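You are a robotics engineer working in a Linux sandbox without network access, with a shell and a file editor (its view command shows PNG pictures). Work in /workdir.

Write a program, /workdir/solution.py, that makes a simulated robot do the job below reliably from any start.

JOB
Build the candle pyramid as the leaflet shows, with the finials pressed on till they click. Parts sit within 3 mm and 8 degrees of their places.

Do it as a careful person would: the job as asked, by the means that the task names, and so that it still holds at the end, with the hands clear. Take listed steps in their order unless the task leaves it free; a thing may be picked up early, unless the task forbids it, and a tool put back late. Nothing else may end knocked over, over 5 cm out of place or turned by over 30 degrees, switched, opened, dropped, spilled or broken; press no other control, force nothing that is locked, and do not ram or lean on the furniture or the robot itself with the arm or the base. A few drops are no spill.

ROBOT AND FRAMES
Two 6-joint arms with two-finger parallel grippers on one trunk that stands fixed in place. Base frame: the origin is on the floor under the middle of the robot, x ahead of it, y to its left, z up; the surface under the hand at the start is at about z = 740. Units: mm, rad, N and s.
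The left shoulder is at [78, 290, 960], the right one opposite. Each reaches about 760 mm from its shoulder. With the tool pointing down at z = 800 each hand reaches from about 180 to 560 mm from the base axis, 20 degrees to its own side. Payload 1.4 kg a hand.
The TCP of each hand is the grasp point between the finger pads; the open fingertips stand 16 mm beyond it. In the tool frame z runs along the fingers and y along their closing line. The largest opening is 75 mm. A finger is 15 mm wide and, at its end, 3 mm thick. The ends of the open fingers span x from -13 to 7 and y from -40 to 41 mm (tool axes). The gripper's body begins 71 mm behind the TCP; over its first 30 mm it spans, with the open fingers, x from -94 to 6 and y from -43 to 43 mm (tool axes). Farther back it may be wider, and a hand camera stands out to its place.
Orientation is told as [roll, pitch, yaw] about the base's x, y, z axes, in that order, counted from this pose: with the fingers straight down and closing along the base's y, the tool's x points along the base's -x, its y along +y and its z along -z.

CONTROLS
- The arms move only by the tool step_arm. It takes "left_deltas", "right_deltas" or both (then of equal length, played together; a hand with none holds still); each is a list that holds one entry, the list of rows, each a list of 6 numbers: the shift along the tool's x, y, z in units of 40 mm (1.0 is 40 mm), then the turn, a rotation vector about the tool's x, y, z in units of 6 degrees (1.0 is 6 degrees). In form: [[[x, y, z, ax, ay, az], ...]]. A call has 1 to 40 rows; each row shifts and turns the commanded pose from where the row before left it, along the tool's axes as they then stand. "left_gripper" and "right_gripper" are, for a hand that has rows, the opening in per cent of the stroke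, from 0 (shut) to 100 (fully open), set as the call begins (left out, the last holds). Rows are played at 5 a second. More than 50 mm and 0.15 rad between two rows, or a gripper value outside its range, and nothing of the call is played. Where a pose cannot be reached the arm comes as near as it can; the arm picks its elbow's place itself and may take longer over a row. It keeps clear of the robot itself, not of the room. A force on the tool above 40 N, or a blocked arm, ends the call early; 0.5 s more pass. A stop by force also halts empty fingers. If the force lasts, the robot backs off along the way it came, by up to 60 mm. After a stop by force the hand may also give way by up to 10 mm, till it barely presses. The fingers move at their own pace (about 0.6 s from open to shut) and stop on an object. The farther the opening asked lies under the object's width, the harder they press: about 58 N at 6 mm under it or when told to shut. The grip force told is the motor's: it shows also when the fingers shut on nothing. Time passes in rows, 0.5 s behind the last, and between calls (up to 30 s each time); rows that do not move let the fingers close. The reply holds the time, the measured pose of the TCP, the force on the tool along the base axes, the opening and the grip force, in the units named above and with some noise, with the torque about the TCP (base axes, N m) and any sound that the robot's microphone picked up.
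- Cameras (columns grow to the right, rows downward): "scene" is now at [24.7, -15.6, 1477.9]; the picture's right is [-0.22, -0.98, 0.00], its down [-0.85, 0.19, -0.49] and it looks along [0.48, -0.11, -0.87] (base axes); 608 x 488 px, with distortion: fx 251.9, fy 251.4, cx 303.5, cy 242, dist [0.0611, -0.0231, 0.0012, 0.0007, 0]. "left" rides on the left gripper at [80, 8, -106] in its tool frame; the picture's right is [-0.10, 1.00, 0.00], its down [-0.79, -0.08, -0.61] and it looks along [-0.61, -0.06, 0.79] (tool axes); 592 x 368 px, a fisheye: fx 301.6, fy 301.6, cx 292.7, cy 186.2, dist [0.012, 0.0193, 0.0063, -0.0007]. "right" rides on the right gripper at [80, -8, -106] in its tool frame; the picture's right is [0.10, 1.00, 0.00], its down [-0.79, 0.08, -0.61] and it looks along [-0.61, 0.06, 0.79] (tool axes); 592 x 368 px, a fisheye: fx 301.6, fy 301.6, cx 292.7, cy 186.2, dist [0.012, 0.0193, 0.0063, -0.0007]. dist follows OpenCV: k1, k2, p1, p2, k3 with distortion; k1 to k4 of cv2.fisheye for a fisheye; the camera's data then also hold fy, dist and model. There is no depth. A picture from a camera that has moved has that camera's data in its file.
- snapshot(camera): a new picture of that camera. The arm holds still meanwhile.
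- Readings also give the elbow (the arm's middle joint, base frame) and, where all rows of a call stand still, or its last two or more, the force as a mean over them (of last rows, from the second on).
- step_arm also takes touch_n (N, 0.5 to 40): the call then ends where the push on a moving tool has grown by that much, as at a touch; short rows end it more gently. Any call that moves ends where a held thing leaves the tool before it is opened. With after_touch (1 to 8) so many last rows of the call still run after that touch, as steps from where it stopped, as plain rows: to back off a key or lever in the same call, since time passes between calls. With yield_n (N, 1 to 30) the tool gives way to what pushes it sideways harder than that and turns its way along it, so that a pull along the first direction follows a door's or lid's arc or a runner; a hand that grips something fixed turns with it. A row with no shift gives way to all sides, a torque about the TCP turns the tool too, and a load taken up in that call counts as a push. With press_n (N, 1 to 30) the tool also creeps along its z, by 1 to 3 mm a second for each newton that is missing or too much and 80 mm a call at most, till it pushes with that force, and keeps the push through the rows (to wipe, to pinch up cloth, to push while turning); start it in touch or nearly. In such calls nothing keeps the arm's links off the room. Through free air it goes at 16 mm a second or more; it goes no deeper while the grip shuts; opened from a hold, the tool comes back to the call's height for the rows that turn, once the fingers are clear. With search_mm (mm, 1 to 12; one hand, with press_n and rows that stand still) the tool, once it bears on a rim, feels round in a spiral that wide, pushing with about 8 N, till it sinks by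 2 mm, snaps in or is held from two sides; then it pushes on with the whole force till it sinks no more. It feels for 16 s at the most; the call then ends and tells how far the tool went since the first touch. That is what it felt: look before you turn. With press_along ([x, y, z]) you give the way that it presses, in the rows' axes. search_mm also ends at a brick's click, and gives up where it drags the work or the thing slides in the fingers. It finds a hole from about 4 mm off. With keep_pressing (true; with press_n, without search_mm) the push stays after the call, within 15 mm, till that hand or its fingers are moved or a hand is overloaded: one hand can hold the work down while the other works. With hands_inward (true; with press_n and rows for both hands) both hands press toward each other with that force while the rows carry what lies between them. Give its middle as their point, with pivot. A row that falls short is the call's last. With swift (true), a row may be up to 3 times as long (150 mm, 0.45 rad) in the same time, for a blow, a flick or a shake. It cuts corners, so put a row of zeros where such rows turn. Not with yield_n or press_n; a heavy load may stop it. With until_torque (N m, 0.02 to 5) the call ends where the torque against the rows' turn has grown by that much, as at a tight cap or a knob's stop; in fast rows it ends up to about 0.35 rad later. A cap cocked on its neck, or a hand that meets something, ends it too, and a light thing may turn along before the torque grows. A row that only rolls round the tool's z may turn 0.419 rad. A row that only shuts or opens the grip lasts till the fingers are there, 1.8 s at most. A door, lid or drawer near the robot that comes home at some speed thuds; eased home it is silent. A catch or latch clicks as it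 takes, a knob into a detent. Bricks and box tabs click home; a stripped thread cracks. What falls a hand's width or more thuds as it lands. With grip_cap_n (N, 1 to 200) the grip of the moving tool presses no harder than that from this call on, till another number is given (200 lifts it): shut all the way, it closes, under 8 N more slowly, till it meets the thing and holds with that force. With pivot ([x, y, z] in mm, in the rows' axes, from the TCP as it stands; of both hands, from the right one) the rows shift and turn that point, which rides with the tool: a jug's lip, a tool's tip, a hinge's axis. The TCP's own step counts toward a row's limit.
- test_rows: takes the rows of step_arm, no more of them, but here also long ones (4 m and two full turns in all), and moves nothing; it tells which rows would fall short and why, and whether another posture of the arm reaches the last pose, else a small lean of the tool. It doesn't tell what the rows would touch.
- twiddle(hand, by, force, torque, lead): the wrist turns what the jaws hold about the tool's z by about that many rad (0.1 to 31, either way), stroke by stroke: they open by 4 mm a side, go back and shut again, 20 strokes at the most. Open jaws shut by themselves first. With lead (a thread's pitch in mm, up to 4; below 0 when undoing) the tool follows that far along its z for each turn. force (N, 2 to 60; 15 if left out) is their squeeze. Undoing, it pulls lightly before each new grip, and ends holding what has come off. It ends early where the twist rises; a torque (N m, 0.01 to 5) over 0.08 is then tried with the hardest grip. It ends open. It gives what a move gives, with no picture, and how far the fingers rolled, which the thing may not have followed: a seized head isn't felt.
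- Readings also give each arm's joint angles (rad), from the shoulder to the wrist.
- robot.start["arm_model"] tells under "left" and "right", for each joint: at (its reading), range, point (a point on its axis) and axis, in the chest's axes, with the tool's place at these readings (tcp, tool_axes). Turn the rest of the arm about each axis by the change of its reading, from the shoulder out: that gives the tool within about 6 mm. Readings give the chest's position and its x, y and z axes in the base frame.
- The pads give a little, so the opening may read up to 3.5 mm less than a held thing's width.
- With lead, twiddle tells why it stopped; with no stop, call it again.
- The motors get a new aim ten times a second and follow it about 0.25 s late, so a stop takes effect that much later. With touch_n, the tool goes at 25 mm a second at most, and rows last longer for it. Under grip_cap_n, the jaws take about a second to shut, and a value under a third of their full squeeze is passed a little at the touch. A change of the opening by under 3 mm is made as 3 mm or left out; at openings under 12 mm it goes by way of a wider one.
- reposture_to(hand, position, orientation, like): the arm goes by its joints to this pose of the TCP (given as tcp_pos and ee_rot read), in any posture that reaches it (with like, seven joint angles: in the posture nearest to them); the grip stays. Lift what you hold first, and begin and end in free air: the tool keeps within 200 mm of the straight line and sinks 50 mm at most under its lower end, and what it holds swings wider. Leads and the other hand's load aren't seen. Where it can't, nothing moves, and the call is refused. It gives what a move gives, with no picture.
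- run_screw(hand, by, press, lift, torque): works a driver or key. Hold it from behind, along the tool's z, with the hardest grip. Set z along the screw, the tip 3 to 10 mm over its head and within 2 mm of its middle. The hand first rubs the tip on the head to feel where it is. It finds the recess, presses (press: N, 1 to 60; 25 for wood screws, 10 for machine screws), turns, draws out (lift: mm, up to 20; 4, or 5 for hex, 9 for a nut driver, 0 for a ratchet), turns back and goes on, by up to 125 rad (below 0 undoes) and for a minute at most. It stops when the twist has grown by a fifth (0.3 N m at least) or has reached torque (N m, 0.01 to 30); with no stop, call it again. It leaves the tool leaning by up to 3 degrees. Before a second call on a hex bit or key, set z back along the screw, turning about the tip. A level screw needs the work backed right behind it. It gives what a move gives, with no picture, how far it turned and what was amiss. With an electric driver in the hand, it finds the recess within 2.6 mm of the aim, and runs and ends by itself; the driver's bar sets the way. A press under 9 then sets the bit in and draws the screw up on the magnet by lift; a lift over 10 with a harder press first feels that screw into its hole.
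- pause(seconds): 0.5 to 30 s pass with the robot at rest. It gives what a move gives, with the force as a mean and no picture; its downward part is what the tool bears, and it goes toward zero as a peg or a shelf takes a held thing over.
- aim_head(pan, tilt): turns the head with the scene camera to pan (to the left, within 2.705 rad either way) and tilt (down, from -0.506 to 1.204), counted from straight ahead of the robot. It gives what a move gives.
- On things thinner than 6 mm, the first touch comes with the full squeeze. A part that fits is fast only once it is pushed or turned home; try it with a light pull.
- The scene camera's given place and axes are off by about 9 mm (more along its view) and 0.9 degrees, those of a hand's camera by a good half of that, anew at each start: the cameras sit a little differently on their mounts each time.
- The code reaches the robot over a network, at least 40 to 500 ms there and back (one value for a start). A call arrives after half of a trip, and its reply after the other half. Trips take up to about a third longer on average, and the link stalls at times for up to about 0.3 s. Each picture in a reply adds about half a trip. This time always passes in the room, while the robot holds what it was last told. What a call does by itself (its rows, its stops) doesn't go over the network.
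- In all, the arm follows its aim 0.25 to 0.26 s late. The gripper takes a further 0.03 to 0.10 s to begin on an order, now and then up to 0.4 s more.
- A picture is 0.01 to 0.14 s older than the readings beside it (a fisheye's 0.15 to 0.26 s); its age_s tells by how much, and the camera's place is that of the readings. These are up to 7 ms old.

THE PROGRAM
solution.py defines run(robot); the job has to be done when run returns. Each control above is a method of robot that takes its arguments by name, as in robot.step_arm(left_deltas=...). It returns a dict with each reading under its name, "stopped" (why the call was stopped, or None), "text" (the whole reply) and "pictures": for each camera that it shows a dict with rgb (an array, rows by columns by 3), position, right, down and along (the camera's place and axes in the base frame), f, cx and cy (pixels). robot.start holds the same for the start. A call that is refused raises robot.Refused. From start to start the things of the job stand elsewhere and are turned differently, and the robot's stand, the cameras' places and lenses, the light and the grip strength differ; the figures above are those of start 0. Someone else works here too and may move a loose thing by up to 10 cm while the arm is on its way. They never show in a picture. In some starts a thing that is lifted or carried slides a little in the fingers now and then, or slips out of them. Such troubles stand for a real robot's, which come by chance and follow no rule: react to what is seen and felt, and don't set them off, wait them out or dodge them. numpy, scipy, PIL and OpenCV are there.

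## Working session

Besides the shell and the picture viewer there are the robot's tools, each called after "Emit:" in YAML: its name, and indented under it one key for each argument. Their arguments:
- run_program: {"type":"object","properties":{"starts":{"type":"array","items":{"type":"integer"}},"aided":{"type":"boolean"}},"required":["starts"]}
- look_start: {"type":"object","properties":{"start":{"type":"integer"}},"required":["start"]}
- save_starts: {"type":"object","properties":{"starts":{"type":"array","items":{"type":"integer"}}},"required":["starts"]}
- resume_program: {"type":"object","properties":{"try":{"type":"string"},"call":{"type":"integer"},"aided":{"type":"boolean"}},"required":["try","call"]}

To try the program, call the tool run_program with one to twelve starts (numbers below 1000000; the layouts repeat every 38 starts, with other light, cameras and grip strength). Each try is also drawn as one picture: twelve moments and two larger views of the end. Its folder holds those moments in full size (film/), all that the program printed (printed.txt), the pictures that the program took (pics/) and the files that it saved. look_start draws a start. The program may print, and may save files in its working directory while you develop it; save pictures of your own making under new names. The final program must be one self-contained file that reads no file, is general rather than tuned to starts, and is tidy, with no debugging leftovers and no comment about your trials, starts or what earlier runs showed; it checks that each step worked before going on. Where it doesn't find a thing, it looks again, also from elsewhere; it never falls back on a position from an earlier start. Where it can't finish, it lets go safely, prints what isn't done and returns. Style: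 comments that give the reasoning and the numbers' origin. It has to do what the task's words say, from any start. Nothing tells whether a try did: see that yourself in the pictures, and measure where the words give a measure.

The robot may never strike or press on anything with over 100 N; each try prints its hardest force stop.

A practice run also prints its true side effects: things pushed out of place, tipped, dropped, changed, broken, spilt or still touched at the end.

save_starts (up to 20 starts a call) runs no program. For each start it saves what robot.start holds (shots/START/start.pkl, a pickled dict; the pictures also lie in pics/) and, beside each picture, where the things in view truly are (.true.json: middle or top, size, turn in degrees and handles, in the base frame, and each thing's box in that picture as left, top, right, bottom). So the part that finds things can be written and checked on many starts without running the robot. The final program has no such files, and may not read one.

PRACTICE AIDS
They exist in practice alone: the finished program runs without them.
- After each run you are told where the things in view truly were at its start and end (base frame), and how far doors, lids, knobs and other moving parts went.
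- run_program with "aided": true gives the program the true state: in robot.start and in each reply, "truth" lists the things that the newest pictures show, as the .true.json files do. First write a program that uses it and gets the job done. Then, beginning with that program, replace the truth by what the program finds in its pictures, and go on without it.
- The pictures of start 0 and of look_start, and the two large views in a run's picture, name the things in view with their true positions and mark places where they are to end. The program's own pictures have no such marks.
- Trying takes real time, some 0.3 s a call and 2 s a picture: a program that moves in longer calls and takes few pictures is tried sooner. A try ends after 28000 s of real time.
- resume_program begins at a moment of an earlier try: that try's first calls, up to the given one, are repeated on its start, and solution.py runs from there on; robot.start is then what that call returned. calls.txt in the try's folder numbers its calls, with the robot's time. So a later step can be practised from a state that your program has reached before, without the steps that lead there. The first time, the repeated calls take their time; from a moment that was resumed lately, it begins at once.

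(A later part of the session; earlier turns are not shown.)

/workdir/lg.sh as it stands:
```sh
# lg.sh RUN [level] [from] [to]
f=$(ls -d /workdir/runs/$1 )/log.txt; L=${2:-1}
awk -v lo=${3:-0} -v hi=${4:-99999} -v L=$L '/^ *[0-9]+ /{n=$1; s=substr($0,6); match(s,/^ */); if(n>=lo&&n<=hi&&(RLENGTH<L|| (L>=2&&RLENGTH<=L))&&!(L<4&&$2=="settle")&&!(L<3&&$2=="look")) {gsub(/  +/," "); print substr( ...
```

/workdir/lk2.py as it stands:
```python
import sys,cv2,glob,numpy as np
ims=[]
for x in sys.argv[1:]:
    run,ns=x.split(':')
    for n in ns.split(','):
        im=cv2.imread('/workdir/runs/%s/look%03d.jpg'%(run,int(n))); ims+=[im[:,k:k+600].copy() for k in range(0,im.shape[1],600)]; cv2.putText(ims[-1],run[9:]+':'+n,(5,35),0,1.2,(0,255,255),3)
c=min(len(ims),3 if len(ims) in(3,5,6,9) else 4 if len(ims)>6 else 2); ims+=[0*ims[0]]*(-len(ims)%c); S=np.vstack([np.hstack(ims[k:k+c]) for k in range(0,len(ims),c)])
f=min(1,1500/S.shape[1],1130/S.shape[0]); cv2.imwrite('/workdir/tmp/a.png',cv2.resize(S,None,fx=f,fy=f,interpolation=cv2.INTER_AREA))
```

```bash
cd /workdir && cat src/p5*.py
```

```text
# ---------------------------------------------------------------- survey

# Looks for either hand: x, y to its own side, z, then in degrees the heading toward the middle,
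# the lean and a sideways tilt. They cover the bench, turn every joint both ways, and stay
# 80 mm over the tallest part, more than an arm is off before it is calibrated.
SURVEY = [(230, 330, 990, 0, -7, 0), (430, 330, 1010, -10, 8, 0), (520, 230, 1000, 60, 30, -15),
          (420, 230, 1000, 95, 6, 0), (400, 60, 1000, 85, 12, -10), (420, 60, 1010, 10, 10, 10),
          (235, 70, 990, 0, -7, 0), (380, 110, 1000, -65, 5, 15), (330, 220, 980, 40, 35, 0)]
LARGE = BASE, CROWN, WHEEL, TURNTABLE, LONG_RACK, WIDE_RACK
# Where in their racks the feet of the long parts may stand.
RACKED = [(CANDLE, WIDE_RACK, [(x, y, 4) for x in (-27, 27) for y in (-72, -24, 24, 72)]),
          (PILLAR, WIDE_RACK, [(x, y, 13) for x in (-27, 27) for y in (-72, -24, 24, 72)]),
          (SHAFT, LONG_RACK, [(0, y, 4) for y in (-94.5, 94.5)])]
COUNTS = {**dict.fromkeys(LARGE, 1), CANDLE: 4, PILLAR: 4, SHAFT: 1, TREE: 4, FINIAL: 4, LEAFLET: 1}
LEVELS = 0, 22, 9, 31, 139  # where a part may come to lie: bench, base or rack, a loose disc, turntable, crown
STANDING, SEATED = sigmas(1.5, 0.2, 0.2, 2), sigmas(0.3, 0.3, 0.15, 4)


def double(thing, slack, pose=None):
    """A stand-in for the thing, for fits that are not to move it."""
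    other = Thing(thing.shape, thing.pose if pose is None else pose, slack)
    other.members = thing, *thing.members
    return other


class Shot:
    """A hand's picture with the readings beside it and the fits of the things that it shows."""

    def __init__(self, arm, picture):
        self.arm, self.motors, self.sense, self.fits = arm, arm.motors, arm.sense, {}
        self.view = View(picture, arm.mount, FIXED, arm)

    def place_view(self, slack):
        calibration = self.arm.calibration
        self.view.hang(None, calibration.pose(self.motors - calibration.play * self.sense) @ self.arm.mount, slack)
        self.view.screens = [screen for screen in self.view.screens if screen.parent] + self.arm.body()


def find_mount(arm, shots):
    """Finds how the camera sits on the hand, from the fingers in its pictures."""
    camera = Node(arm.mount, sigmas(4, 4, 0.6, 0.6), arm)
    for shot in shots:
        shot.view.hang(camera, camera.pose, FIXED)
    for _ in range(2):
        fits = measure([(shot.view, finger) for shot in shots[::-2] for finger in arm.fingers], arm.hand)
        camera.slack = sigmas(1, 1, 0.3, 0.3)
    if np.median([fit.quality for fit in fits]) < GOOD:
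        raise Trouble(f"the {arm.name} camera does not show its fingers")
    arm.mount = camera.local
    for shot in shots:
        shot.view.screen_with(arm.hand)
        shot.place_view(FIXED)


def calibrate(shots):
    """Finds the arms' errors and the things' places on the bench that best explain all fits."""
    rows = [(shot, thing, fit) for shot in shots for thing, fit in shot.fits.items()]
    arms = list(dict.fromkeys(shot.arm for shot, _, _ in rows))
    things = list(dict.fromkeys(thing for _, thing, _ in rows))
    of_arm = np.array([arms.index(shot.arm) for shot, _, _ in rows])
    of_thing = [things.index(thing) for _, thing, _ in rows]
    motors, sense = np.array([(shot.motors, shot.sense) for shot, _, _ in rows]).swapaxes(0, 1)
    unseen = inverse(np.array([shot.arm.mount @ fit.pose for shot, _, fit in rows]))
    strengths, axes = np.linalg.eigh([fit.information for _, _, fit in rows])
    weights = axes * np.sqrt(strengths.clip(0))[:, None]
    before, size = np.array([thing.pose for thing in things]), len(Calibration.SIZES)

    def unpacked(numbers):
        steps = numbers[size * len(arms):].reshape(-1, 3) * [20, 20, 0.3]
        return ([Calibration(arm.side, numbers[size * k:size * (k + 1)]) for k, arm in enumerate(arms)],
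                frame(before[:, :3, 3] + steps * [1, 1, 0], turn_z(steps[:, 2]) @ before[:, :3, :3]))

    def misfits(numbers, trust):
        calibrations, poses = unpacked(numbers)
        tools = np.array([each.pose(motors - each.play * sense) for each in calibrations])[of_arm, range(len(rows))]
        errors = np.einsum("ni,nij->nj", twist_of(unseen @ inverse(tools) @ poses[of_thing]), weights)
        return np.r_[(errors * trust).ravel(), numbers]

    numbers, trust = np.concatenate([arm.calibration.numbers for arm in arms] + [np.zeros(3 * len(things))]), 0.1
    for _ in range(3):
        numbers = least_squares(misfits, numbers, args=(trust,), max_nfev=3, x_scale=10.0).x
        errors = misfits(numbers, 1.0)[:6 * len(rows)].reshape(-1, 6)
        # An arm repeats itself less well than a fit does, and a fit that is far off is a wrong one.
        trust = 0.4 / np.sqrt(1 + (errors ** 2).sum(1, keepdims=True) / 12 ** 2)
    calibrations, poses = unpacked(numbers)
    for arm, calibration in zip(arms, calibrations):
        arm.calibration = calibration
        arm.drop_trim()
    for thing, pose in zip(things, poses):
        thing.hang(None, pose, STANDING)


def map_bench(evidence):
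    """Over the grid: where the bench is bare, and heights for whatever else stands about."""
    green, grey = (evidence.slices(colour, 0).sum(0) for colour in ("bench", "grey"))
    seen = green[..., 1]
    bare = green[..., 0] > 0.6 * seen + 0.1
    unknown = ndimage.binary_opening((seen > 1.5) & (green[..., 0] + grey[..., 0] < 0.25 * seen), np.ones((3, 3)))
    unknown[:np.argmax(bare.sum(1) > 80) + 3] = False   # the floor before the bench
    beside = ~ndimage.binary_dilation(bare.sum(0) > 10, iterations=30)  # the next table's kit has tall rods
    return bare, np.maximum(55 * unknown, 180 * beside)


class Bench:
    """What is known of the bench: the arms, the things on it and the pictures taken of it."""

    def __init__(self, robot):
        self.robot, self.arms = robot, [Arm(robot, "left"), Arm(robot, "right")]
        self.things, self.views = [], []
        self.casts = {camera: bench_tint(picture["rgb"]) for camera, picture in robot.start["pictures"].items()}
        self.bare = self.clutter = np.zeros(GRID.shape[:2])
        self.homes = {}         # where a thing stood before it was slid aside
        self.mirages = []       # where a closer look did not show a part
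        self.mishaps = []       # the poses of the hands when there was trouble
        self.random = np.random.default_rng(0)

    def all(self, shape):
        return [thing for thing in self.things if thing.shape is shape]

    def one(self, shape):
        if not self.all(shape):
            raise Changed(f"the {shape.name} is not to be seen")
        return self.all(shape)[0]

    def whole(self, thing):
        """The thing with the parts that sit on it. Trees and wheel may turn, so they do not count for the base."""
        parts = tuple(part for part in self.things if part.foot is not None and thing in part.parent.chain()
                      and part.shape is not WHEEL and (part.shape is not TREE or part.parent is thing))
        for part in parts:
            part.reseat()
        return joined(thing, parts) if parts else thing

    def large(self):
        return [self.whole(thing) for thing in self.things if thing.shape in LARGE and not thing.parent]

    def picture(self, camera):
        return dict(self.robot.snapshot(camera=camera)["pictures"][camera], bench=self.casts[camera])

    def head_view(self):
        picture = self.picture("scene")
        axes = Rotation.from_matrix(np.transpose([picture["right"], picture["down"], picture["along"]]))
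        view = View(picture, frame(picture["position"], axes.as_matrix()), sigmas(12, 8, 0.8, 1.2))
        return self.anchored(view)

    def anchored(self, view):
        """The view, with its pose corrected by the large things that it shows."""
        measure([(view, double(thing, STANDING)) for thing in self.large()], self.things)
        view.slack = sigmas(1, 1 if self.things else 6, 0.1, 0.1)
        return view

    def survey(self, pan):
        """Calibrates both arms on the large things, then finds all the others. With a pan, all looks are varied."""
        self.things, shots = [], []
        for arm in self.arms:
            arm.calibration = Calibration(arm.side, np.zeros(len(Calibration.SIZES)))
            arm.sweep(arm.parked, 75)
        self.robot.aim_head(pan=pan, tilt=1.05)
        overview = self.head_view()
        for shape in LARGE:
            self.find(shape, [overview], shape.rests())
        base = self.one(BASE)
        for arm in self.arms:
            own = self.tour(arm, pan != 0)
            find_mount(arm, own)
            own.sort(key=lambda shot: -visible(shot.view, base, []))
            for shot in own:
                known = sum(len(other.fits) > 1 for other in own)
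                self.sight(shot, sigmas(16, 10, 3, 2.5) / (1 + known), sigmas(4, 0.1, 0.1, 8) / (1 + known))
                if len(shot.fits) > 1 and known < 4:
                    calibrate(shots + own)
            if sum(len(shot.fits) > 0 for shot in own) < 6:
                raise Trouble(f"the {arm.name} camera shows too little to calibrate its arm")
            shots += own
            calibrate(shots)
        for shot in shots:
            self.sight(shot, sigmas(2, 2, 0.3, 0.3), STANDING)
        calibrate(shots)
        for shot in shots:
            shot.place_view(sigmas(0.7, 0.7, 0.1, 0.1))
        # What the hands do not see clearly as well was a false find of the head's coarse picture.
        self.things = [thing for thing in self.things
                       if sum(shot.fits[thing].quality > 0.6 for shot in shots if thing in shot.fits) > 1]
        self.views = [self.head_view()] + [shot.view for shot in shots]
        self.find_missing()

    def find_missing(self):
        for shape in LARGE:
            self.find(shape, self.views, shape.rests())
        # The leaflet has the wall's colour, so only its edges tell where behind the base it stands.
        behind = [(0, frame(base.place + [x, y, 0])) for base in self.all(BASE) for x in (160, 210) for y in range(-120, 121, 60)]
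        self.find(LEAFLET, self.views[:1], [], behind)
        for shape, rack, feet in RACKED:
            # A part that was brushed may be left leaning in its hole.
            for leans in ([np.zeros(3)], 13 * DEG * level(np.arange(0, 360, 90) * DEG)):
                holes = [(0, frame(foot, turn(lean))) for thing in self.all(rack)
                         for foot in moved(thing.pose, np.array(feet)) for lean in leans]
                self.find(shape, self.views, [], holes)
        for shaft, rack in itertools.product(self.all(SHAFT), self.all(LONG_RACK)):
            if not self.all(SLEEVE):
                self.things.append(Thing(SLEEVE, inverse(rack.pose) @ frame([*shaft.place[:2], TABLE]), FIXED, rack))
        for height, shape in itertools.product(LEVELS, (TREE, FINIAL, CANDLE, PILLAR, SHAFT)):
            self.find(shape, self.views, shape.rests(height))
        self.bare, self.clutter = map_bench(Evidence(self.views, self.things))

    def take_stock(self):
        """Looks over the bench again, from new places, forgets what is gone and looks for what is missing."""
        self.views = [self.head_view()]
        for arm in self.arms:
            for shot in self.tour(arm, True) if arm.held is None else ():
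                shot.view.screen_with(arm.hand)
                shot.place_view(sigmas(2, 2, 0.3, 0.3))
                self.views.append(self.anchored(shot.view))
        for thing in [thing for thing in self.things if not thing.parent and thing.shape is not LEAFLET]:
            whole = self.whole(thing)
            group = [other for other in self.things if thing in other.chain()]
            self.things = [other for other in self.things if other not in group]
            quality, pose = self.try_place(whole.shape, thing.pose, 0.4)
            if quality < GOOD and whole.members:
                # What is built on the base goes along with it.
                places = Evidence(self.views, self.things).likely_poses(whole.shape, [frame(rotation=pose[:3, :3])])
                quality, pose = max([(quality, pose)] + [self.try_place(whole.shape, place, 1.0) for _, place in places[:3]],
                                    key=lambda trial: trial[0])
            if quality > 0.7 * GOOD or whole.members:
                thing.hang(None, pose, STANDING)
                self.things += group
            else: note("  gone", thing.shape.name, thing.middle, quality)  #DEV
        for part in self.fallen():
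            self.things = [thing for thing in self.things if part not in thing.chain()]
        self.find_missing()

    def fallen(self):
        """The loosely standing parts of the pyramid that the latest pictures ought to show and do not."""
        def quality(part):
            views = [view for view in self.best_views(part, self.views) if visible(view, part, self.things) > 0.4]
            fits = measure([(view, double(part, 2 * SEATED)) for view in views], self.things)
            return max([fit.quality for fit in fits if fit.count > 2 * Fit.FEWEST] or [GOOD])

        qualities = {part: quality(part) for shape in (TREE, PILLAR, CANDLE) for part in self.all(shape) if part.foot is not None}
        note("  fallen", *["%s%d" % (part.shape.name[:2], 100 * q) for part, q in qualities.items()])  #DEV
        return [part for part in qualities if qualities[part] < 0.65 * GOOD]

    def try_place(self, shape, pose, doubt):
        views = self.best_views(Thing(shape, pose, FIXED), self.views)
        return self.try_pose(shape, pose, views, doubt) if views else (GOOD, pose)

    def tour(self, arm, varied):
        shots, rise = [], max([0] + [thing.top - TABLE - 170 for thing in self.things
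                                     if thing.shape is not LEAFLET and thing.parent not in self.arms])
        for x, y, z, *degrees in SURVEY + varied * self.random.uniform(-1, 1, (len(SURVEY), 6)) * [20, 30, 0, 15, 3, 0]:
            heading, lean, tilt = np.array(degrees) * DEG * [-arm.side, 1, arm.side]
            angles = arm.angles_at(frame([x, y * arm.side, z + rise], attitude(heading, lean) @ turn_x(tilt)))
            if leeway(angles) > 0.04 or not varied:
                arm.sweep(angles, 75)
                shots.append(Shot(arm, self.picture(arm.name)))
        arm.sweep(arm.parked)
        return shots

    def sight(self, shot, view_slack, thing_slack):
        """Fits the things in one of the survey's pictures. Their places are left to the calibration."""
        shot.place_view(view_slack)
        shown = [thing for thing in self.things if visible(shot.view, thing, []) > 0.45]
        fits = measure([(shot.view, double(thing, thing_slack)) for thing in shown], shown)
        shot.fits = {thing: fit for thing, fit in zip(shown, fits) if fit.quality > GOOD}

    def find(self, shape, views, rests, places=None):
        """Looks for the things of that shape that are not known yet: in those resting poses, or at those places."""
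        found, count = [], COUNTS[shape] - len(self.all(shape))
        if count > 0 and places is None:
            taller = [thing for thing in self.things if thing.top > TABLE + moved(rests[0], shape.middle)[2]]
            places = Evidence(views, taller).likely_poses(shape, rests)[:count + 3]
        for score, pose in places if count > 0 else ():
            thing = Thing(shape, pose, FIXED)
            best = self.best_views(thing, views)
            if best:
                pose = max((self.try_pose(shape, guess, best[:2], 1.0) for guess in guesses(shape, pose, rests)),
                           key=lambda trial: trial[0])[1]
                score -= 0.2 * sum(np.linalg.norm(thing.middle - mirage) < 15 for mirage in self.mirages)
                found.append((*self.try_pose(shape, pose, best, 0.4), score))
        if found: note("  find", shape.name, *["%.2f/%.2f@%s" % (q, s, moved(p, shape.middle).round().astype(int).tolist()) for q, p, s in sorted(found, key=lambda t: -t[0] - t[2])[:count + 1]])  #DEV
        for quality, pose, score in sorted(found, key=lambda trial: -trial[0] - trial[2]):
            thing = Thing(shape, pose, STANDING)
            # Slim outlines fit other things' edges by chance with up to 0.48.
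            if quality > (0.5 if shape.lying else GOOD) and len(self.all(shape)) < COUNTS[shape] and self.can_be(thing):
                self.things.append(thing)

    def can_be(self, thing):
        """Whether the thing rests on something and is not within another."""
        skin = moved(thing.pose, thing.shape.skin[::5])
        borne = skin[:, 2].min() < TABLE + 6
        for other in self.things:
            outer, inner = other.shape.distance(moved(inverse(other.pose), np.r_[skin, (skin + thing.middle) / 2])).reshape(2, -1)
            if (inner < 0).mean() > 0.3 or other.shape is thing.shape and np.linalg.norm(thing.middle - other.middle) < 14:
                return False
            borne |= outer.min() < 5 and other.shape is not LEAFLET
        return borne

    def best_views(self, thing, views):
        merits = [visible(view, thing, self.things) ** 2 / np.linalg.norm(view.place - thing.middle) for view in views]
        return [views[k] for k in np.argsort(merits)[:-6:-1] if merits[k] > 0.2 * max(merits)]

    def try_pose(self, shape, pose, views, doubt):
        """Fits the shape near the pose in the views; gives the mean quality and the fitted pose."""
        leaning = 0.2 < tilt_of(pose) < 1.4     # that leaves more freedom, so it has to fit better
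        propped = leaning or tilt_of(pose) > 1 and not shape.is_small
        slack = sigmas(max(5, shape.reach / 10), 3 if propped else 0.3, 8 if propped else 0.5, 15 if shape.reach < 110 else 6)
        thing, before = Thing(shape, pose, doubt * slack), [view.local for view in views]
        fits = measure([(view, thing) for view in views], self.things)
        for view, local in zip(views, before):
            view.local = local
        return np.mean([fit.quality for fit in fits]) - 0.06 * leaning, thing.pose


def guesses(shape, pose, rests):
    """The poses to try at a place that the colours point to, since they say little about the turn."""
    middle = moved(pose, shape.middle) * [1, 1, 0] + UP * TABLE
    if not rests:
        return [pose]
    if shape.is_small:
        rests = rests + [shape.resting(60 * DEG, rests[0][2, 3])] * (shape is TREE)     # it may have toppled against a rack
        return [frame(middle, turn_z(spin * DEG)) @ rest for rest in rests for spin in range(0, 360 if tilt_of(rest) else 1, 45)]
    spins = [0, 180] if tilt_of(pose) else np.arange(3) * 120 / shape.repeats if shape.repeats > 2 else [0]
    return [frame(middle, turn_z(spin * DEG)) @ shifted(pose, -middle) for spin in spins]
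```

```bash
cd /workdir && bash lg.sh 043_start48 4 131 200 | cut -c1-220 | head -120
```

```text
 131 FETCH tree for [437.49 -17.72 764.59] cost 5.73
 131 pick [ 290.99 -116.03 767.2 ] tilt 0 right 3.07 [-0.49 -0.09 -0.87]
 133 pin left [-0.1 0.5 -0.07 0.09 0.01 -0.04] None
 135 pin right [ 0.92 -0.08 0.01 -0.17 -0.39 -0.33] None
 137 settle 1 [-1.21 -0.31 -1.67] [ 0.16 -0.61 0.5 ]
 139 look 1 lo95 tr63 arm [-0.7 0.1 3.7]
 141 settle 2 [0.44 0.4 1.81] [-0.64 -0.42 -0.62]
 143 look 2 lo91 tr59 arm [ 0.5 -1.2 0.5]
 143 settle 0 [ 0.44 0.83 -0.36] [0.28 0.08 0.29]
 143 at grasp [-0.44 -0.83 0.36]
 144 opening 19.30 21 [-10.95 0.59 29.84]
 146 look 3 lo94 tr68 arm [-0.3 1.1 -0.6]
 146 deliver SEAT [437.82 -17.89 791.63] 1.82 [-0.22 0.54 -0.81]
 149 settle 1 [0.75 0.81 0.64] [-0.34 0.88 0.15]
 152 settle 2 [0.65 0.15 0.79] [ 0.52 1.25 -0.04]
 152 observer [-190.6 110.04 46.78] 0.40 802 14
 153 settle 0 [ 1.21 -0.97 0.97] [ 0.02 0.19 -0.15]
 156 look 4 lo92 ba73 tu77 tr63 | cr62 ba61 tu60 tr26 arm [-0.8 -0.9 1.2]
 157 settle 1 [-0.2 0.81 0.09] [-0.49 -0.06 -0.4 ]
 161 settle 3 [-0.13 -0.21 -0.49] [ 0.14 -0.79 0.2 ]
 163 look 5 lo91 ba72 tu71 tr59 | cr62 ba62 tu61 tr24 arm [-0. 0.3 -0.2]
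 163 miss [ 2.68 -0.55] h 1.86 [-2.98 -4.56 0. ]
 165 settle 2 [ 0.11 -0.11 0.62] [ 0.08 -0.01 -0.2 ]
 167 look 6 lo90 ba73 tu70 tr60 | cr65 ba60 tu58 tr26 arm [-0.2 -0.1 0.6]
 167 miss [0.22 0.76] h 3.50 [-0.37 -0.43 -0. ]
 170 settle 3 [-0.29 0.13 -0.69] [-0.74 -0.72 -0.74]
 172 look 7 lo91 ba74 tu74 tr61 | cr64 ba60 tu59 tr21 arm [-0. -0. -0.2]
 172 miss [ 0.45 -0.37] h 5.55 [-1.06 -0.86 -0. ]
 173 dipped [-1.73 -0.92 -4.12]
 175 look 8 lo90 ba72 tu73 tr62 | cr62 ba60 tu57 tr25 arm [-0.3 0.2 0.3]
 175 seen [-1.61 -0.75 -4.61]
 180 look 9 lo92 ba73 tu68 tr29 | cr65 ba61 tu64 tr17 arm [ 0.2 -0. 0.2]
 180 TROUBLE the tree is not where it was expected
 184 pin right [-0.07 0.23 -0.13 -0.2 0.06 0.05] None
 185 FETCH tree for [438.81 -17.3 764.63] cost 2.54
 185 pick [439.27 -17.32 791.67] tilt 1 right 1.27 [ 0.05 0.42 -0.9 ]
 186 settle 0 [ 1.09 -0.28 0.74] [ 0.06 -0.13 -0.04]
 188 look 10 ba70 lo88 tr44 arm [-2. -0.3 0.3]
 188 TROUBLE the tree lies otherwise than it seemed
 190 FETCH tree for [438.56 -15.98 764.5 ] cost 3.79
 190 pick [437.96 -41.76 776.92] tilt 23 left 1.92 [ 0.07 -0.38 -0.92]
 192 look 11 cr76 lo77 tr26 arm [1.1 0.8 1. ]
 192 TROUBLE the tree is not where it was seen
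RuntimeError: stop at
```

```bash
cd /workdir && python lk2.py 043_start48:7,9,10 && cat src/p3*.py
```

```text
# ---------------------------------------------------------------- pictures

def sample(image, pixels):
    """The image between its pixels, at an array of (column, row) pairs with three axes."""
    return cv2.remap(image, pixels.astype(np.float32), None, cv2.INTER_CUBIC, borderMode=cv2.BORDER_REPLICATE)


def tints_of(rgb):
    red, green, blue = cv2.split(cv2.GaussianBlur(np.float32(rgb), (0, 0), 0.8) + 3)
    return [np.log(red / green), np.log(blue / green), np.log((red + green + blue) / 3)]


def bench_tint(rgb):
    """The bench's tint in a picture that shows much of it. Under any cast it is the greenest of the common ones."""
    tints = np.reshape(tints_of(rgb), (3, -1)).T[::47]
    shares = cKDTree(tints[:, :2]).query_ball_point(tints[:, :2], 0.03, return_length=True) / len(tints)
    common = tints[shares >= min(0.015, shares.max())]
    return np.median(common[np.argsort(common[:, :2].sum(1))[:len(tints) // 50]], 0)


class View(Node):
    """One picture, as a node at its camera. Its screens are the hands, as they stood at the time."""

    def __init__(self, picture, local, slack, parent=None):
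        super().__init__(local, slack, parent)
        self.rgb = np.asarray(picture["rgb"], np.uint8)
        self.size = np.array(self.rgb.shape[1::-1])
        self.focal = np.array([picture["f"], picture.get("fy", picture["f"])])
        self.centre = np.array([picture["cx"], picture["cy"]])
        self.lens, self.fisheye = picture["dist"], picture["model"] == "fisheye"
        self.bench, self.shade, self.screens = picture["bench"], np.zeros((1, 1), np.float32), []
        self.balance()

    def screen_with(self, things):
        self.screens = [Thing(thing.shape, inverse(self.pose) @ thing.pose, FIXED, self) for thing in things]

    def clear_of(self, things):
        """A mask of the pixels that none of the things covers."""
        mask = np.ones(self.rgb.shape[:2], np.uint8)
        for thing in things:
            pose = inverse(self.pose) @ thing.pose
            for points in thing.shape.skins:
                points = moved(pose, points)
                if (points[:, 2] > 0).sum() > 2:
                    cv2.fillConvexPoly(mask, cv2.convexHull(np.int32(self.pixels(points[points[:, 2] > 0]) + 0.5)), 0)
        return cv2.erode(mask, np.ones((5, 5)), borderValue=0)

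    def pixels(self, points):
        """Where points, given in the camera's frame, are in the picture."""
        k = self.lens
        if self.fisheye:
            off_axis = np.hypot(points[..., 0], points[..., 1]) + 1e-9
            angle = np.arctan2(off_axis, points[..., 2]).clip(None, 1.6)
            u = angle ** 2
            flat = points[..., :2] * (angle * np.polyval([*k[::-1], 1], u) / off_axis)[..., None]
        else:
            x, y = np.moveaxis(points[..., :2] / points[..., 2:].clip(1), -1, 0)
            u = (x * x + y * y).clip(None, 3.5)
            gain = np.polyval([k[4], k[1], k[0], 1], u)
            flat = np.stack([x * gain + 2 * k[2] * x * y + k[3] * (u + 2 * x * x),
                             y * gain + 2 * k[3] * x * y + k[2] * (u + 2 * y * y)], -1)
        return flat * self.focal + self.centre

    def project(self, points):
        return self.pixels(moved(inverse(self.pose), points))

    def shows(self, pixels, border=3):
        return ((pixels > border) & (pixels < self.size - 1 - border)).all(-1)

    def tints(self):
        """For each pixel the three numbers of its colour, and how much shade lies on the bench near it."""
        return cv2.merge([*tints_of(self.rgb), cv2.resize(self.shade, self.rgb.shape[1::-1])])

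    def balance(self):
        """Finds the bench's tint in this picture, starting from the camera's usual one, and the shade on it."""
        tints = self.tints()[2::4, 2::4]
        for width in (0.07, 0.05, 0.04):
            near = np.linalg.norm(tints[..., :2] - self.bench[:2], axis=2) < width
            if near.mean() > 0.02:
                self.bench = np.r_[np.median(tints[near, :2], 0), np.percentile(tints[near, 2], 70)]
        near = np.linalg.norm(tints[..., :2] - self.bench[:2], axis=2) < 0.12
        total, weight = (cv2.GaussianBlur(near * value, (0, 0), 2.5) for value in (self.bench[2] - tints[..., 2], 1.0))
        self.shade = np.float32(total / (weight + 0.05)).clip(0)

    def likeness(self, colour, tints=None):
        """How well each pixel goes with the colour, lit or shaded, from 0 to 1."""
        model, tints = np.float32(COLOURS[colour]), self.tints() if tints is None else tints
        off = tints[..., :3] - np.float32(self.bench) - model[:3]
        off[..., 2] += np.clip(-off[..., 2], 0, tints[..., 3])
        return 1 / (1 + (((off / model[3:]) ** 2).sum(-1) / 6) ** 3)

    def contrast(self):
        """Brightness and two colour differences, since shading changes the latter less."""
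        mix = np.float32([[1 / 3, 1 / 3, 1 / 3], [1, -1, 0], [0.35, 0.35, -0.7]])
        return cv2.GaussianBlur(cv2.transform(self.rgb.astype(np.float32), mix), (0, 0), 0.6)


class Fit:
    """Lays a shape's outline over the edges in a picture.

    It leaves the pose in the camera's frame, the information matrix of that pose, and the
    quality: about the share of the outline that has an edge with the right colour inside.
    """
    EDGE_NOISE = 0.7    # px; well over one edge's scatter, as neighbouring points err alike
    SHADED = 165.0      # so near the camera a thing is in the hand's shade
    FEWEST = 12

    def __init__(self, view, shape, guess, covariance, screens):
        self.view, self.shape, self.guess, self.pose, self.screens = view, shape, guess, guess, screens
        self.contrast, self.tints = view.contrast(), view.tints()
        self.covariance = covariance + 1e-10 * np.eye(6)
        self.information, self.pull = np.zeros((6, 6)), np.zeros(6)
        self.quality = 0.0
        if self.draw() and self.search(1.0) > 6 and self.draw():
            self.search(0.25)
        for reach in (3.0, 2.0, 1.5):
            if self.draw():
                self.refine(reach)
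        self.contrast = self.tints = None

    def draw(self):
        """Works out the visible outline in pixels and how a twist of the shape moves it."""
        view, pose = self.view, self.pose
        spacing = 2.5 * np.linalg.norm(moved(pose, self.shape.middle)) / view.focal[0]
        rows = self.shape.outline(inverse(pose)[:3, 3], spacing)
        whole = max(len(rows), 1)
        rows = rows[view.shows(view.pixels(moved(pose, rows[:, :3])))]
        for shape, into in self.screens:
            rows = rows[~shape.hides(moved(into @ pose, rows[:, :3]), into[:3, 3], 1.0)]
        self.count, self.share = len(rows), len(rows) / whole
        points = rows[:, :3]
        self.pixels = view.pixels(moved(pose, points))
        by_shift = (view.pixels(moved(pose, points[:, None] + 0.01 * np.eye(3))) - self.pixels[:, None]) / 0.01
        by_shift = by_shift.transpose(0, 2, 1)
        self.flow = np.concatenate([by_shift, np.cross(points[:, None], by_shift)], -1)
        along, out = (np.einsum("nij,nj->ni", by_shift, rows[:, k:k + 3]) for k in (3, 6))
        across = unit(along[:, ::-1] * [1, -1])
        self.normals = across * np.sign((across * out).sum(1, keepdims=True))
        # Spinning a turned part about its own axis leaves its outline where it is.
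        self.flow[np.abs(np.cross(points, rows[:, 6:9])[:, 2]) < 1e-6, :, 5] = 0
        self.colours, self.worth = rows[:, 9].astype(int), np.ones(self.count)
        if self.shape.is_small:
            # Where a part stands out only against itself, as a tree's tiers do, no clear edge can be expected.
            eye, beside = inverse(pose)[:3, 3], points + unit(rows[:, 6:9])
            self.worth -= 0.8 * self.shape.hides(2 * beside - eye, eye, 0)
        return self.count >= self.FEWEST

    def search(self, scale):
        """Tries many poses, ever closer around the best ones; returns how far in px it looked."""
        pick = slice(None, None, self.count // 160 + 1)
        pixels, normals, colours = self.pixels[pick], self.normals[pick], self.colours[pick]
        root = np.linalg.cholesky(self.covariance) * scale
        flow = self.flow[pick] @ root
        spread, axes = np.linalg.eigh(np.einsum("nij,nik->jk", flow, flow) / len(flow))
        spread, flow = np.sqrt(spread.clip(1e-9)), np.float32(flow @ axes)
        if spread.max() < 0.6:
            return 0
        low = np.maximum(pixels.min(0) - 4 * spread.max() - 8, 0).astype(int)
        high = np.minimum(pixels.max(0) + 4 * spread.max() + 8, self.view.size).astype(int)
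        window = np.s_[low[1]:high[1], low[0]:high[0]]
        contrast = self.contrast[window]
        dx, dy = (cv2.Sobel(contrast, -1, *order, scale=1 / 8) for order in ((1, 0), (0, 1)))
        edges = [self.strength(np.linalg.norm(dx * np.float32(x) + dy * np.float32(y), axis=2), contrast[..., 0])
                 for x, y, _ in level(np.arange(8) * np.pi / 8)]
        edges = [np.maximum(edge - 0.6 * edges[k - 4], 0) for k, edge in enumerate(edges)]
        kinds, kind = np.unique(colours, return_inverse=True)
        fills = [self.view.likeness(COLOUR_NAMES[k], self.tints[window]) for k in kinds]
        slant = np.round(bearing(normals) * 8 / np.pi).astype(int) % 8
        random = np.random.default_rng(0)
        best, blur, width = np.zeros((1, 6)), np.clip(spread.max() / 3, 1, 8), np.full(6, 1.4)
        while blur > 0.6:
            size = np.ones((int(blur) // 2 * 2 + 1,) * 2)
            maps = np.stack([cv2.GaussianBlur(cv2.dilate(edge, size), (0, 0), 0.7 * blur) for edge in edges]
                            + [cv2.GaussianBlur(fill, (0, 0), 0.7 * blur) for fill in fills])

            def read(layer, at):
                at = np.clip(at + np.float32(0.5 - low), 0, np.float32(high - low - 1)).astype(np.int32)
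                return maps[layer, at[..., 1], at[..., 0]].mean(1)

            for _ in range(2):
                tries = np.r_[best, best[random.integers(len(best), size=600)] + random.normal(size=(600, 6)) * width]
                at = np.float32(pixels) + (flow @ np.float32(tries.T)).transpose(2, 0, 1)
                step = np.float32(normals * (1 + 0.6 * blur))
                score = read(slant, at) + 0.8 * read(8 + kind, at - step) - 0.5 * read(8 + kind, at + step)
                best = tries[np.argsort(0.004 * (tries ** 2).sum(1) - score)[:8]]
                width = np.minimum(0.7 * blur / spread, 0.5)
            blur /= 1.8
        self.pose = self.pose @ twist(root @ axes @ (best[0] * (spread > 0.3)))
        return spread.max()

    @staticmethod
    def strength(slope, brightness):
        """From 0 to 1; half at a step per px of about three times the grain."""
        ratio = (slope / (1.5 + 0.03 * brightness)) ** 2
        return ratio / (1 + ratio)

    def refine(self, reach):
        """One robust least-squares step toward the nearest clear edges within the reach (px)."""
        offsets = np.arange(-4.5, 4.6, 0.5)
        spots = self.pixels[:, None] + offsets[:, None] * self.normals[:, None]
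        sideways = (self.normals[:, ::-1] * [1, -1])[:, None]
        strips = np.mean([sample(self.contrast, spots + sideways * s) for s in (-0.9, 0, 0.9)], 0)
        slope = np.linalg.norm(strips[:, 2:] - strips[:, :-2], axis=2)
        before, here, after, offsets = slope[:, :-2], slope[:, 1:-1], slope[:, 2:], offsets[2:-2]
        merit = here * ((here >= before) & (here > after)) * np.exp(-(offsets / reach) ** 2 / 2)
        peak = np.arange(self.count), merit.argmax(1)
        bend = np.minimum(before + after - 2 * here, -1e-6)
        self.gaps = offsets[peak[1]] + ((before - after) / bend)[peak].clip(-1, 1) / 4
        inside = sample(self.tints, (self.pixels + (self.gaps[:, None].clip(-1, 1) - 1.8) * self.normals)[:, None])[:, 0]
        fill = np.zeros(self.count)
        for k in np.unique(self.colours):
            fill[self.colours == k] = self.view.likeness(COLOUR_NAMES[k], inside[self.colours == k])
        under_hand = np.linalg.norm(moved(self.pose, self.shape.middle)) < self.SHADED
        fill += (1 - fill) * (inside[:, 3] - 0.2 + under_hand).clip(0, 0.6)    # deep shade shows little of a colour
        clear = self.strength(here[peak], strips[:, 9, 0]) * (merit[peak] > 0)
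        # A seventh unknown lets the whole outline swell, as blur and gloss make it do.
        rates = np.c_[np.einsum("ni,nij->nj", self.normals, self.flow), np.ones(self.count)]
        prior = np.zeros((7, 7))
        prior[:6, :6], prior[6, 6] = np.linalg.inv(self.covariance), 1 / 0.3 ** 2
        drift, step = np.r_[twist_of(inverse(self.guess) @ self.pose), 0], np.zeros(7)
        for _ in range(4):
            self.weights = clear * (0.3 + 0.7 * fill) / (1 + ((self.gaps - rates @ step) / (0.4 * reach)) ** 4)
            weighted = rates.T * self.weights / self.EDGE_NOISE ** 2
            step = np.linalg.solve(weighted @ rates + prior, weighted @ self.gaps - prior @ drift)
        normal, pull = weighted @ rates, weighted @ (self.gaps - rates[:, :6] @ step[:6])
        swell = normal[:6, 6] / (normal[6, 6] + prior[6, 6])
        self.information, self.pull = normal[:6, :6] - np.outer(swell, normal[6, :6]), pull[:6] - swell * pull[6]
        self.pose = self.pose @ twist(step[:6])
        close = clear / (1 + (self.gaps - rates @ step) ** 4)
        self.quality = np.average(close * (0.25 + 0.75 * fill), weights=self.worth)


def screens_of(view, thing, others):
    """What may hide some of the thing, each shape with the camera's pose in its frame."""
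    eye, sight = view.place, thing.middle - view.place
    screens = []
    for other in others + view.screens:
        middle = other.middle - eye
        share = np.clip(middle @ sight / (sight @ sight), 0, 1)
        near = np.linalg.norm(middle - share * sight) < other.shape.reach + share * thing.shape.reach
        if near and other not in (thing, *thing.members):
            screens.append((other.shape, inverse(other.pose) @ view.pose))
    return screens


def unhidden(points, eye, others):
    """The share of the points that can be seen from the eye."""
    seen, sight = np.ones(len(points), bool), points.mean(0) - eye
    for other in others:
        if np.linalg.norm(np.cross(other.middle - eye, unit(sight))) < other.shape.reach + np.ptp(points, axis=0).max():
            into = inverse(other.pose)
            seen &= ~other.shape.hides(moved(into, points), moved(into, eye), 0.5)
    return seen.mean()


def visible(view, thing, others):
    """The share of the thing that the view should show."""
    points = thing.shape.skin[::len(thing.shape.skin) // 30 + 1]
    points = moved(inverse(view.pose) @ thing.pose, points)
    seen = view.shows(view.pixels(points), 6)
    for shape, into in screens_of(view, thing, others) if seen.any() else ():
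        seen &= ~shape.hides(moved(into, points), into[:3, 3], -0.5)
    return seen.mean()


GOOD = 0.42


def measure(pairs, others):
    """Fits each (view, thing) pair in turn and lets all nodes that they hang on take up the misfit.

    This is a Kalman filter over the nodes' slack. It returns the fits; poor ones change nothing.
    """
    nodes = list(dict.fromkeys(node for view, thing in pairs for node in view.chain() + thing.chain()))
    covariance = np.diag(np.ravel([node.slack for node in nodes]) ** 2)
    fits = []
    for view, thing in pairs:
        into = inverse(thing.pose)
        rates = np.hstack([adjoint(into @ node.slack_frame()) * ((node in thing.chain()) - (node in view.chain()))
                           for node in nodes])
        spread = rates @ covariance @ rates.T
        fit = Fit(view, thing.shape, inverse(into @ view.pose), spread, screens_of(view, thing, others))
        fits.append(fit)
        if fit.quality > GOOD:
            gain = covariance @ rates.T @ np.linalg.inv(np.eye(6) + fit.information @ spread)
            steps = gain @ (fit.information @ twist_of(inverse(fit.guess) @ fit.pose) + fit.pull)
            covariance = covariance - gain @ fit.information @ rates @ covariance
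            covariance = (covariance + covariance.T) / 2
            for node, step in zip(nodes, steps.reshape(-1, 6)):
                node.adjust(step)
    return fits


GRID_STEP = 4.0
GRID = np.stack(np.meshgrid(np.arange(120, 900, GRID_STEP), np.arange(-520, 580, GRID_STEP), TABLE, indexing="ij"), -1)[:, :, 0]


def probes(shape, pose):
    """Points in a posed shape and points beside it, as rows of (point, number of its colour, weight)."""
    random, count = np.random.default_rng(0), max(40, int(shape.reach))
    points = random.uniform(shape.skin.min(0), shape.skin.max(0), (40 * count, 3))
    depths = np.array([solid.distance(points) for solid in shape.solids])
    within = np.flatnonzero(depths.min(0) < 0)[:count]
    colours = np.array([COLOUR_NAMES.index(solid.colour) for solid in shape.solids])[depths.argmin(0)[within]]
    inside, skin = moved(pose, points[within]), moved(pose, shape.skin)
    around = random.uniform(skin.min(0) - 16, skin.max(0) + 16, (15 * count, 3))[:, :2]
    around = around[np.abs(cKDTree(skin[:, :2]).query(around)[0] - 13) < 3][:count]
    nearest = cKDTree(inside[:, :2]).query(around, 8)[1][np.arange(len(around)), np.arange(len(around)) % 8]
    return np.r_[np.c_[inside, colours, np.full(len(inside), 1 / len(inside))],
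                 np.c_[around, inside[nearest, 2], colours[nearest], np.full(len(around), -1 / len(around))]]


class Evidence:
    """How well several pictures agree on a colour in the space over the bench, known things left out."""

    def __init__(self, views, known):
        self.views, self.layers, self.likenesses = views, {}, {}
        self.masks = [np.float32(view.clear_of(view.screens + known)) for view in views]

    def slices(self, colour, height):
        """For each picture, over the grid at that height: the likeness where it is seen, and whether it is."""
        if colour not in self.likenesses:
            self.likenesses[colour] = [cv2.merge([view.likeness(colour) * mask, mask])
                                       for view, mask in zip(self.views, self.masks)]
        return np.array([cv2.remap(image, np.float32(view.project(GRID + UP * height)), None, cv2.INTER_LINEAR)
                         for view, image in zip(self.views, self.likenesses[colour])])

    def layer(self, colour, height):
        if (colour, height) not in self.layers:
            total = self.slices(colour, height).sum(0)
            self.layers[colour, height] = total[..., 0] / (total[..., 1] + 0.1 * len(self.views))
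        return self.layers[colour, height]

    def likely_poses(self, shape, rests):
        """The places where the colours go best with the shape in one of its resting poses, best first."""
        poses, scores = [], []
        for rest in rests:
            period = 360 if tilt_of(rest) > 0.1 else 360 // shape.repeats if shape.repeats == 2 else 1
            rows = probes(shape, rest)
            for rotation in turn_z(np.arange(0, period, 30 if shape.reach < 45 else 10) * DEG):
                cells = np.round(rows[:, :3] @ rotation.T / GRID_STEP).astype(int)[:, :2]
                poses.append(frame(rotation=rotation) @ rest)
                scores.append(sum(np.float32(weight) * np.roll(self.layer(COLOUR_NAMES[int(colour)], 10 * max(round(z / 10), 1) - 1),
                                                   -cell, (0, 1)) for cell, (z, colour, weight) in zip(cells, rows[:, 2:])))
        best, which = np.max(scores, 0), np.argmax(scores, 0)
        peaks = np.argwhere((best == ndimage.maximum_filter(best, 7)) & (best > max(0.1, 0.3 * best.max())))
        return [(best[i, j], shifted(poses[which[i, j]], GRID[i, j])) for i, j in sorted(peaks, key=lambda at: -best[tuple(at)])]
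```

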